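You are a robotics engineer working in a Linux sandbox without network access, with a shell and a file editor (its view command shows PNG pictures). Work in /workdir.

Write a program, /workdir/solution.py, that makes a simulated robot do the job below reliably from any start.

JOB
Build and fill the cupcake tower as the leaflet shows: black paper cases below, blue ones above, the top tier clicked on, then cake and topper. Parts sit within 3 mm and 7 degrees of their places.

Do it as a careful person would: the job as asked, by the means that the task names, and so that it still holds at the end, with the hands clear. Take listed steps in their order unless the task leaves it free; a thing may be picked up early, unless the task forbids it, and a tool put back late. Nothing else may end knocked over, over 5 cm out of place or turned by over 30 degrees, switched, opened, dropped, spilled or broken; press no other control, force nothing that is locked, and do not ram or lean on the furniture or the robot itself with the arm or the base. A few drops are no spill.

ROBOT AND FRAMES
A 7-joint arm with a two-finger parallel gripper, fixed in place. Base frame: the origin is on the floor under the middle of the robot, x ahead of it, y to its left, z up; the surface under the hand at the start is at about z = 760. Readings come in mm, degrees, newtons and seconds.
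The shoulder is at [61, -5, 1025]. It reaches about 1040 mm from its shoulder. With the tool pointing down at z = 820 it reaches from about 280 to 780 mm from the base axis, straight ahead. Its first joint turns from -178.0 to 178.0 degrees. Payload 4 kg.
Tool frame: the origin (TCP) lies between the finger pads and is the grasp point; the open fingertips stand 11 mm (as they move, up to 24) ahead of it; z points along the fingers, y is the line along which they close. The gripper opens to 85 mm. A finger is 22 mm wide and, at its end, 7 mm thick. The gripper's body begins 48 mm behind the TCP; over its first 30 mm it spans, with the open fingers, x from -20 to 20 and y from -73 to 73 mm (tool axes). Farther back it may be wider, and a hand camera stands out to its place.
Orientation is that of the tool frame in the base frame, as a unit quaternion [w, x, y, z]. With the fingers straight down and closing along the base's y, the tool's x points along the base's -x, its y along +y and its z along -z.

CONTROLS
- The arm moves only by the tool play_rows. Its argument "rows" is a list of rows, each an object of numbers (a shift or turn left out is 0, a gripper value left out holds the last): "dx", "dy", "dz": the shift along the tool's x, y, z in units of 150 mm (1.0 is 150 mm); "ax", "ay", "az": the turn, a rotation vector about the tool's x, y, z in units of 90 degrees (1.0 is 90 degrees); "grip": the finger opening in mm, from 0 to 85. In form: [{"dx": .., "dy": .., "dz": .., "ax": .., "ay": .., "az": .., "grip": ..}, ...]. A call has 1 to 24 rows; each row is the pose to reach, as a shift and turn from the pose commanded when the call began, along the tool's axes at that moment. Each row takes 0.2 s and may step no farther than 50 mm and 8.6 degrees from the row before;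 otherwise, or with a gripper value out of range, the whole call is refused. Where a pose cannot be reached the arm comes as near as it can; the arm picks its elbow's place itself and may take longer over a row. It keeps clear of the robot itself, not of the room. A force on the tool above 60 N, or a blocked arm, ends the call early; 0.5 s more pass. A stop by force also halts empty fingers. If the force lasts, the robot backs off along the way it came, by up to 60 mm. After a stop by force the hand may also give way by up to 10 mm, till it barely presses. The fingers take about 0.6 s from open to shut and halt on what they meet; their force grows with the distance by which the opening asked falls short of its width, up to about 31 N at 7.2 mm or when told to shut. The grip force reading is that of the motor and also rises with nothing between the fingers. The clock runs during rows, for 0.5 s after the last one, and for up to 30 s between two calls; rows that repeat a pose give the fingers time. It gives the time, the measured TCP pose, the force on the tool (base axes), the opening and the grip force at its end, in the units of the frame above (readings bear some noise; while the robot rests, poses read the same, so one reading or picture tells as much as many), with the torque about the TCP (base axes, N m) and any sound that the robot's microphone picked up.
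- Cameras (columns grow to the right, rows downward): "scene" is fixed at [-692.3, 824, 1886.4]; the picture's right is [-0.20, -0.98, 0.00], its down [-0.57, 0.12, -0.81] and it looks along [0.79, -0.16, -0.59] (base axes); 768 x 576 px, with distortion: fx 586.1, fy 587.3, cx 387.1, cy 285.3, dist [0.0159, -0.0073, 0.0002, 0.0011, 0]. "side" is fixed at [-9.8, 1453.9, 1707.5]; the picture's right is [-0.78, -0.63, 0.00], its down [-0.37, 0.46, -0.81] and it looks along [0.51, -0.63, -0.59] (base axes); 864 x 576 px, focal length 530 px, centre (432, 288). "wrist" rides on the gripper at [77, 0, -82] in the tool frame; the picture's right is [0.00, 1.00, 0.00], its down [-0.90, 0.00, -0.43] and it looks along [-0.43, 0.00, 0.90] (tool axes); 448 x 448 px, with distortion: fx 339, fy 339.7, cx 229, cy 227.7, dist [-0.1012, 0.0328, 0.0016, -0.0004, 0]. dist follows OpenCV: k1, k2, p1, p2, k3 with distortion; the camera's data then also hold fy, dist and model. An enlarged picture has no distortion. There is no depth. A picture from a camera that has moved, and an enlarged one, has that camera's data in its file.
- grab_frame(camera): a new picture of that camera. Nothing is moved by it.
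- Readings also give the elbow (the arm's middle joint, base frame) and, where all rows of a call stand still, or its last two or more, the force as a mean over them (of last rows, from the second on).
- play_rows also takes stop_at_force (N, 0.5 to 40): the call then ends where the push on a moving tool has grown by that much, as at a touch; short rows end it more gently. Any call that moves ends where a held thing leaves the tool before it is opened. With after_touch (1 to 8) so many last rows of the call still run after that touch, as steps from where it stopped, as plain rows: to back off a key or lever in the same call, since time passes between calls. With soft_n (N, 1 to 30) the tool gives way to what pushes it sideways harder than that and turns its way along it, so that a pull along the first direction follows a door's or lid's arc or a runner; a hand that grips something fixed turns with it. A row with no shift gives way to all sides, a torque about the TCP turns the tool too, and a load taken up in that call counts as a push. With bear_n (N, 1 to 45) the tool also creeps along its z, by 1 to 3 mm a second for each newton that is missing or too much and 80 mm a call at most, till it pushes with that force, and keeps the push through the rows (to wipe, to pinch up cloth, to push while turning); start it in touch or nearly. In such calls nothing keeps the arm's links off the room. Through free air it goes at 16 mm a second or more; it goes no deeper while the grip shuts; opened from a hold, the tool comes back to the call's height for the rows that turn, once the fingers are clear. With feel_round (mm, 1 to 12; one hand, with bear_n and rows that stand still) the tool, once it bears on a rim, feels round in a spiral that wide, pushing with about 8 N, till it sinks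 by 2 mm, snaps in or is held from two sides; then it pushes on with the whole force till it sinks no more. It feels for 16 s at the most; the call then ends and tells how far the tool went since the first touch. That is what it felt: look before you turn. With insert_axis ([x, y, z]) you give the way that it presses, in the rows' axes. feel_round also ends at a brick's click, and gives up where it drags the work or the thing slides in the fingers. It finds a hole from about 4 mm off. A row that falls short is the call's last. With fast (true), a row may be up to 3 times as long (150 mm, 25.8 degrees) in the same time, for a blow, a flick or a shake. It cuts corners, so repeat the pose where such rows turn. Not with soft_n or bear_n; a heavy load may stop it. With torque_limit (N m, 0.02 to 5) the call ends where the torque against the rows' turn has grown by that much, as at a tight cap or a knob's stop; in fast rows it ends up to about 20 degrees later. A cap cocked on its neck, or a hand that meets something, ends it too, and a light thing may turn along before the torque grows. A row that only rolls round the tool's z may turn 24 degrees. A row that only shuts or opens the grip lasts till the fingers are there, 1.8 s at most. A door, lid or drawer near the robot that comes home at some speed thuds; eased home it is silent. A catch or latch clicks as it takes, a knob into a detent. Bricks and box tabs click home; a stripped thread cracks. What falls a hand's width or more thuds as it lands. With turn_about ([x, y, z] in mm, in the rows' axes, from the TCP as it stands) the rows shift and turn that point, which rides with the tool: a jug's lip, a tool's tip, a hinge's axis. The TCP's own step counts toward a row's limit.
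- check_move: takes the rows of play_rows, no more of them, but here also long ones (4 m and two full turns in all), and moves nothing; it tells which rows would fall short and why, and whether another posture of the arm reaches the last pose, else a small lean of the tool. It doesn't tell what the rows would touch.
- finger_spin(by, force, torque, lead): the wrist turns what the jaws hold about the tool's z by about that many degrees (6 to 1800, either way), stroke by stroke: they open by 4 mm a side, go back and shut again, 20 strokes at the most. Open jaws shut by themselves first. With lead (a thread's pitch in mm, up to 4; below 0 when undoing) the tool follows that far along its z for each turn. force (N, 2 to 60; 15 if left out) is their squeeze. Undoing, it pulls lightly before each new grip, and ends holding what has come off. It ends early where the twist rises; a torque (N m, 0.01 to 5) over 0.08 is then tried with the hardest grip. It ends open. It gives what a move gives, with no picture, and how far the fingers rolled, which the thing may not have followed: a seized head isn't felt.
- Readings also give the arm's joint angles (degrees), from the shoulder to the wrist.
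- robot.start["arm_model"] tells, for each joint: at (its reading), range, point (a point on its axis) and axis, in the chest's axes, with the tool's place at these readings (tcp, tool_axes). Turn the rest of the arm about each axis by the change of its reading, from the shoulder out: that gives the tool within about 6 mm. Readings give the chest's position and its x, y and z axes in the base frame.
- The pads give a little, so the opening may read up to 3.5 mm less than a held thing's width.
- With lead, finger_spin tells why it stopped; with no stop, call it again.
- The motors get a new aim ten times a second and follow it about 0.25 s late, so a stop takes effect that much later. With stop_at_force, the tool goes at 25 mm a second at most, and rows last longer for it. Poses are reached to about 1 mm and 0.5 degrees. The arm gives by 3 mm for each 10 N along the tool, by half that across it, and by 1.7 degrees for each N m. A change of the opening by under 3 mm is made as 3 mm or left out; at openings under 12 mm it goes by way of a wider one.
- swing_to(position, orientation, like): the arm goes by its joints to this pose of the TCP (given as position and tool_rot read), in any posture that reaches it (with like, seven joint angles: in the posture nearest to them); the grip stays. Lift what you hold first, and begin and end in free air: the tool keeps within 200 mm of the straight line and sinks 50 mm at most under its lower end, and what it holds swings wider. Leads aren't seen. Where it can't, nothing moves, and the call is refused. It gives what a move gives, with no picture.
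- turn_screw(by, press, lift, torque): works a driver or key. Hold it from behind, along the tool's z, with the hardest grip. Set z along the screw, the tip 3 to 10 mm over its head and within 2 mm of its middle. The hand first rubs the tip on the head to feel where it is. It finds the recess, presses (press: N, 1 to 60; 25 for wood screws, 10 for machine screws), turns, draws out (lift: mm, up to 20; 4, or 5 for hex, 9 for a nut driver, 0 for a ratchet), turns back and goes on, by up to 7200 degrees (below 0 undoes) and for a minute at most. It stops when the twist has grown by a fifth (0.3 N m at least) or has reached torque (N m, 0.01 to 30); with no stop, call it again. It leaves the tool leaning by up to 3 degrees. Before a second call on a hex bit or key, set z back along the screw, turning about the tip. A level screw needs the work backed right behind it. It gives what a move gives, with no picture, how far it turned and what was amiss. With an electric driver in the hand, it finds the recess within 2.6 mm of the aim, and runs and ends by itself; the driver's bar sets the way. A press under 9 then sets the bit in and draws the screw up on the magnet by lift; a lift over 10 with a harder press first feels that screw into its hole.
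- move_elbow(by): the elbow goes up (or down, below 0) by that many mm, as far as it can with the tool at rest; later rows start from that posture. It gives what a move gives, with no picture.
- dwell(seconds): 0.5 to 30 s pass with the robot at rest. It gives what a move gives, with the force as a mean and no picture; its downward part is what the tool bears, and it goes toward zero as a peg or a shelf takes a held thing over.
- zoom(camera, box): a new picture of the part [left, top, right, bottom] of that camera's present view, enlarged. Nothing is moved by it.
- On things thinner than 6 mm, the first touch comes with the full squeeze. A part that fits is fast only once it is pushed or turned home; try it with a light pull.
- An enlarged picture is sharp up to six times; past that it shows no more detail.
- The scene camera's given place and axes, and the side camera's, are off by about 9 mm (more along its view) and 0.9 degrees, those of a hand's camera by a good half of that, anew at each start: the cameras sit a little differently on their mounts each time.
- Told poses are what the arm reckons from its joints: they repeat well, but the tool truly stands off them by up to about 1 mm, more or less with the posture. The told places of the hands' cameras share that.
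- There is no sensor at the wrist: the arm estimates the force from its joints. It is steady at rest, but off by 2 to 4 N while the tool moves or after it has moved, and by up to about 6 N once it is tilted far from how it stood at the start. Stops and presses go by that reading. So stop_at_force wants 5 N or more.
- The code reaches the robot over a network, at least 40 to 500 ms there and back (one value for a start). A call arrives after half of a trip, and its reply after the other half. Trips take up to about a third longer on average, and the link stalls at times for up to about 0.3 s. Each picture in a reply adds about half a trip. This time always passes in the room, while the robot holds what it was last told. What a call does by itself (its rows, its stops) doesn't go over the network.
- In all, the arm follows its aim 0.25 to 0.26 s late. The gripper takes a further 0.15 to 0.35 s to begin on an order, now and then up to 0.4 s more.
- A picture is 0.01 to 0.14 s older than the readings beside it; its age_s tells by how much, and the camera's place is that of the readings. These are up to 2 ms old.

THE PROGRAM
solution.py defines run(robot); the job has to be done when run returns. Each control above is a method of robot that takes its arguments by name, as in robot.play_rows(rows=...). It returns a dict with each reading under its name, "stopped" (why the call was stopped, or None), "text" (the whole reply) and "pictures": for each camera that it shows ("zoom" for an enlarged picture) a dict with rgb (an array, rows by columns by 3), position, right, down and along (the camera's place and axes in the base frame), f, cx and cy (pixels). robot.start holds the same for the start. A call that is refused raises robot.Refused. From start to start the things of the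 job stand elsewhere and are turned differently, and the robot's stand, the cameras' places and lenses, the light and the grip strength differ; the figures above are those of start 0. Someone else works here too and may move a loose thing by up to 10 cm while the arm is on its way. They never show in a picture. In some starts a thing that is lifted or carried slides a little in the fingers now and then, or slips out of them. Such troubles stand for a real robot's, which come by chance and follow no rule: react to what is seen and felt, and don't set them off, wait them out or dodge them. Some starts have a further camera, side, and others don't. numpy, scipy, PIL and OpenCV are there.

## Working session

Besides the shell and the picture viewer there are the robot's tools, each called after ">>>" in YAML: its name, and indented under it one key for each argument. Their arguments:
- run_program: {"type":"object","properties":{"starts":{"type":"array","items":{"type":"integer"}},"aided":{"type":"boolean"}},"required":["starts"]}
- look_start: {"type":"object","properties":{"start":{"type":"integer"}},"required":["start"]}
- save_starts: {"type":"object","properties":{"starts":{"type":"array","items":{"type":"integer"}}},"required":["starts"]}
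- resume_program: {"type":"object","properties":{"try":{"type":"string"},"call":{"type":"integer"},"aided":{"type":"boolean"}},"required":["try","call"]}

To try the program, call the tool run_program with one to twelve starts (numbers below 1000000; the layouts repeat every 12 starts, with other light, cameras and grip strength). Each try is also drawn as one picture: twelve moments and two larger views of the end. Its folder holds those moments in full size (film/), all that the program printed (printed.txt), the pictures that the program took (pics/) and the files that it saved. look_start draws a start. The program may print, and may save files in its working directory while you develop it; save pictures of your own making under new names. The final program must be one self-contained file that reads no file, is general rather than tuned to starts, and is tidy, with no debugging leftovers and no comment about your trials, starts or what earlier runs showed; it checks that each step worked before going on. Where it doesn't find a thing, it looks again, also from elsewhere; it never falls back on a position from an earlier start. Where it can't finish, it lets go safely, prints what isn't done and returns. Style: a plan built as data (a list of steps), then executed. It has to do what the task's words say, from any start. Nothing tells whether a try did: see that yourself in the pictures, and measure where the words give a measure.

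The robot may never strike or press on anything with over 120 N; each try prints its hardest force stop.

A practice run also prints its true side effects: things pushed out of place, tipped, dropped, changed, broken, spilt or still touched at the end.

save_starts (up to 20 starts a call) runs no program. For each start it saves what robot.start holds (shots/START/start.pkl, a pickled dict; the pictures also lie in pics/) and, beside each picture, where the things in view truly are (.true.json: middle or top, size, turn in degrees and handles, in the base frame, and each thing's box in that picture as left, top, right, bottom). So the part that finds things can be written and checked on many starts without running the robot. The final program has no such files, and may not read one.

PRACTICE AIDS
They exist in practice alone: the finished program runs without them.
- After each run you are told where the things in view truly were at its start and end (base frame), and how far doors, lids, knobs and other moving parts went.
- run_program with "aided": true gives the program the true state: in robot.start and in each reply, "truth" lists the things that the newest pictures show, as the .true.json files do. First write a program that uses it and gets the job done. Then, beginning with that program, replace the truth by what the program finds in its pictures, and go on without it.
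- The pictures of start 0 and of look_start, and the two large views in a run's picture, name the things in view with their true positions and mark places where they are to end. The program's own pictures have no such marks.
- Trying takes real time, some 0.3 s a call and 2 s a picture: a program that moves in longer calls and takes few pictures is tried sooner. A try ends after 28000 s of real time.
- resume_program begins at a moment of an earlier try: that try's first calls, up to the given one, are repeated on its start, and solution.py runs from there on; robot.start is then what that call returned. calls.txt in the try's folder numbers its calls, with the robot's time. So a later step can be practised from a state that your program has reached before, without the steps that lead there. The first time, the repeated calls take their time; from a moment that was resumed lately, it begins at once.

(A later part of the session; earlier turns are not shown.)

View /workdir/runs/075_start283/film.png

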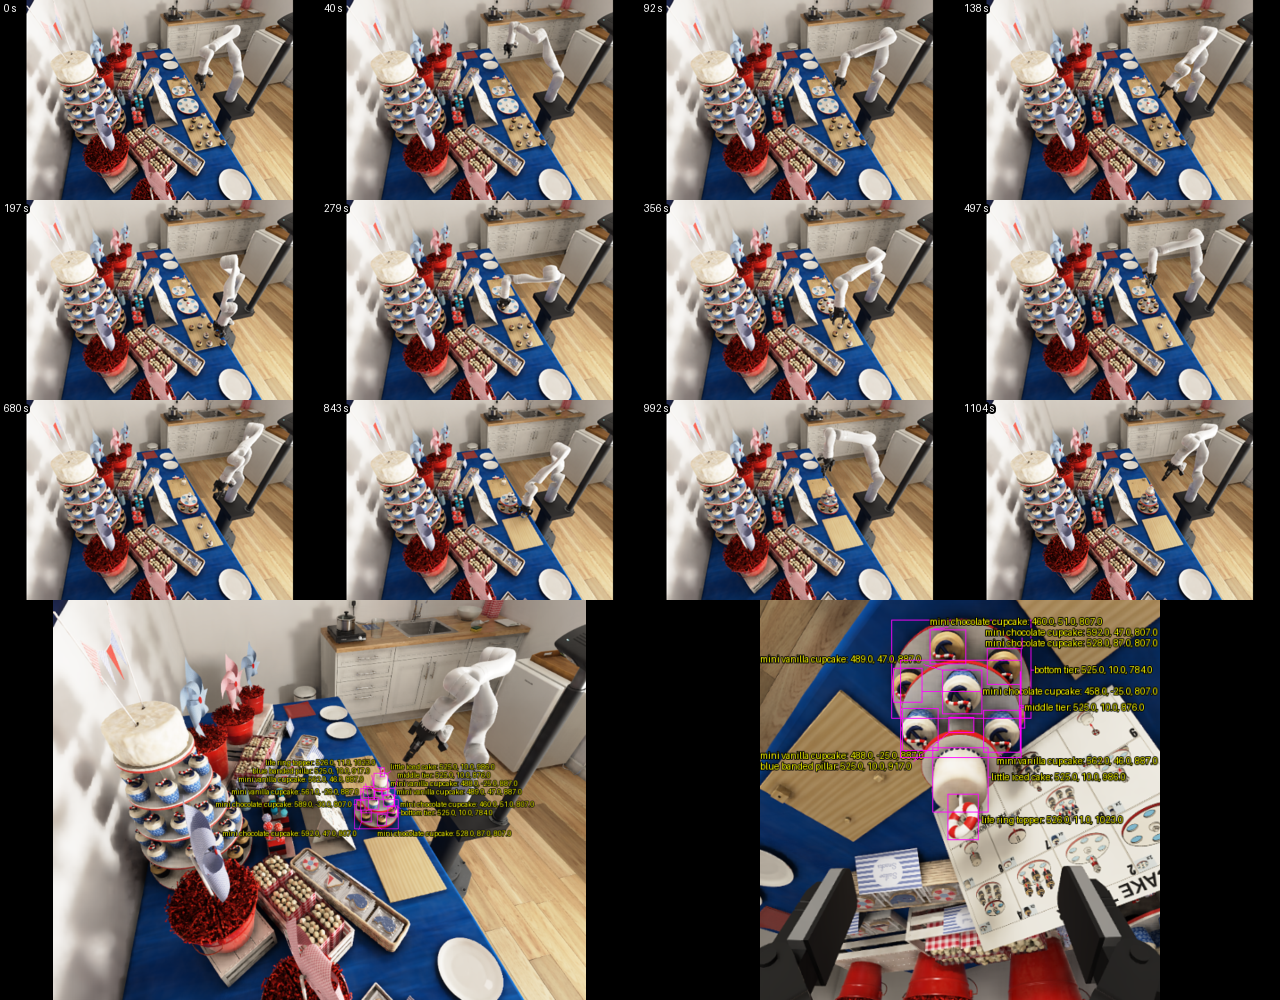

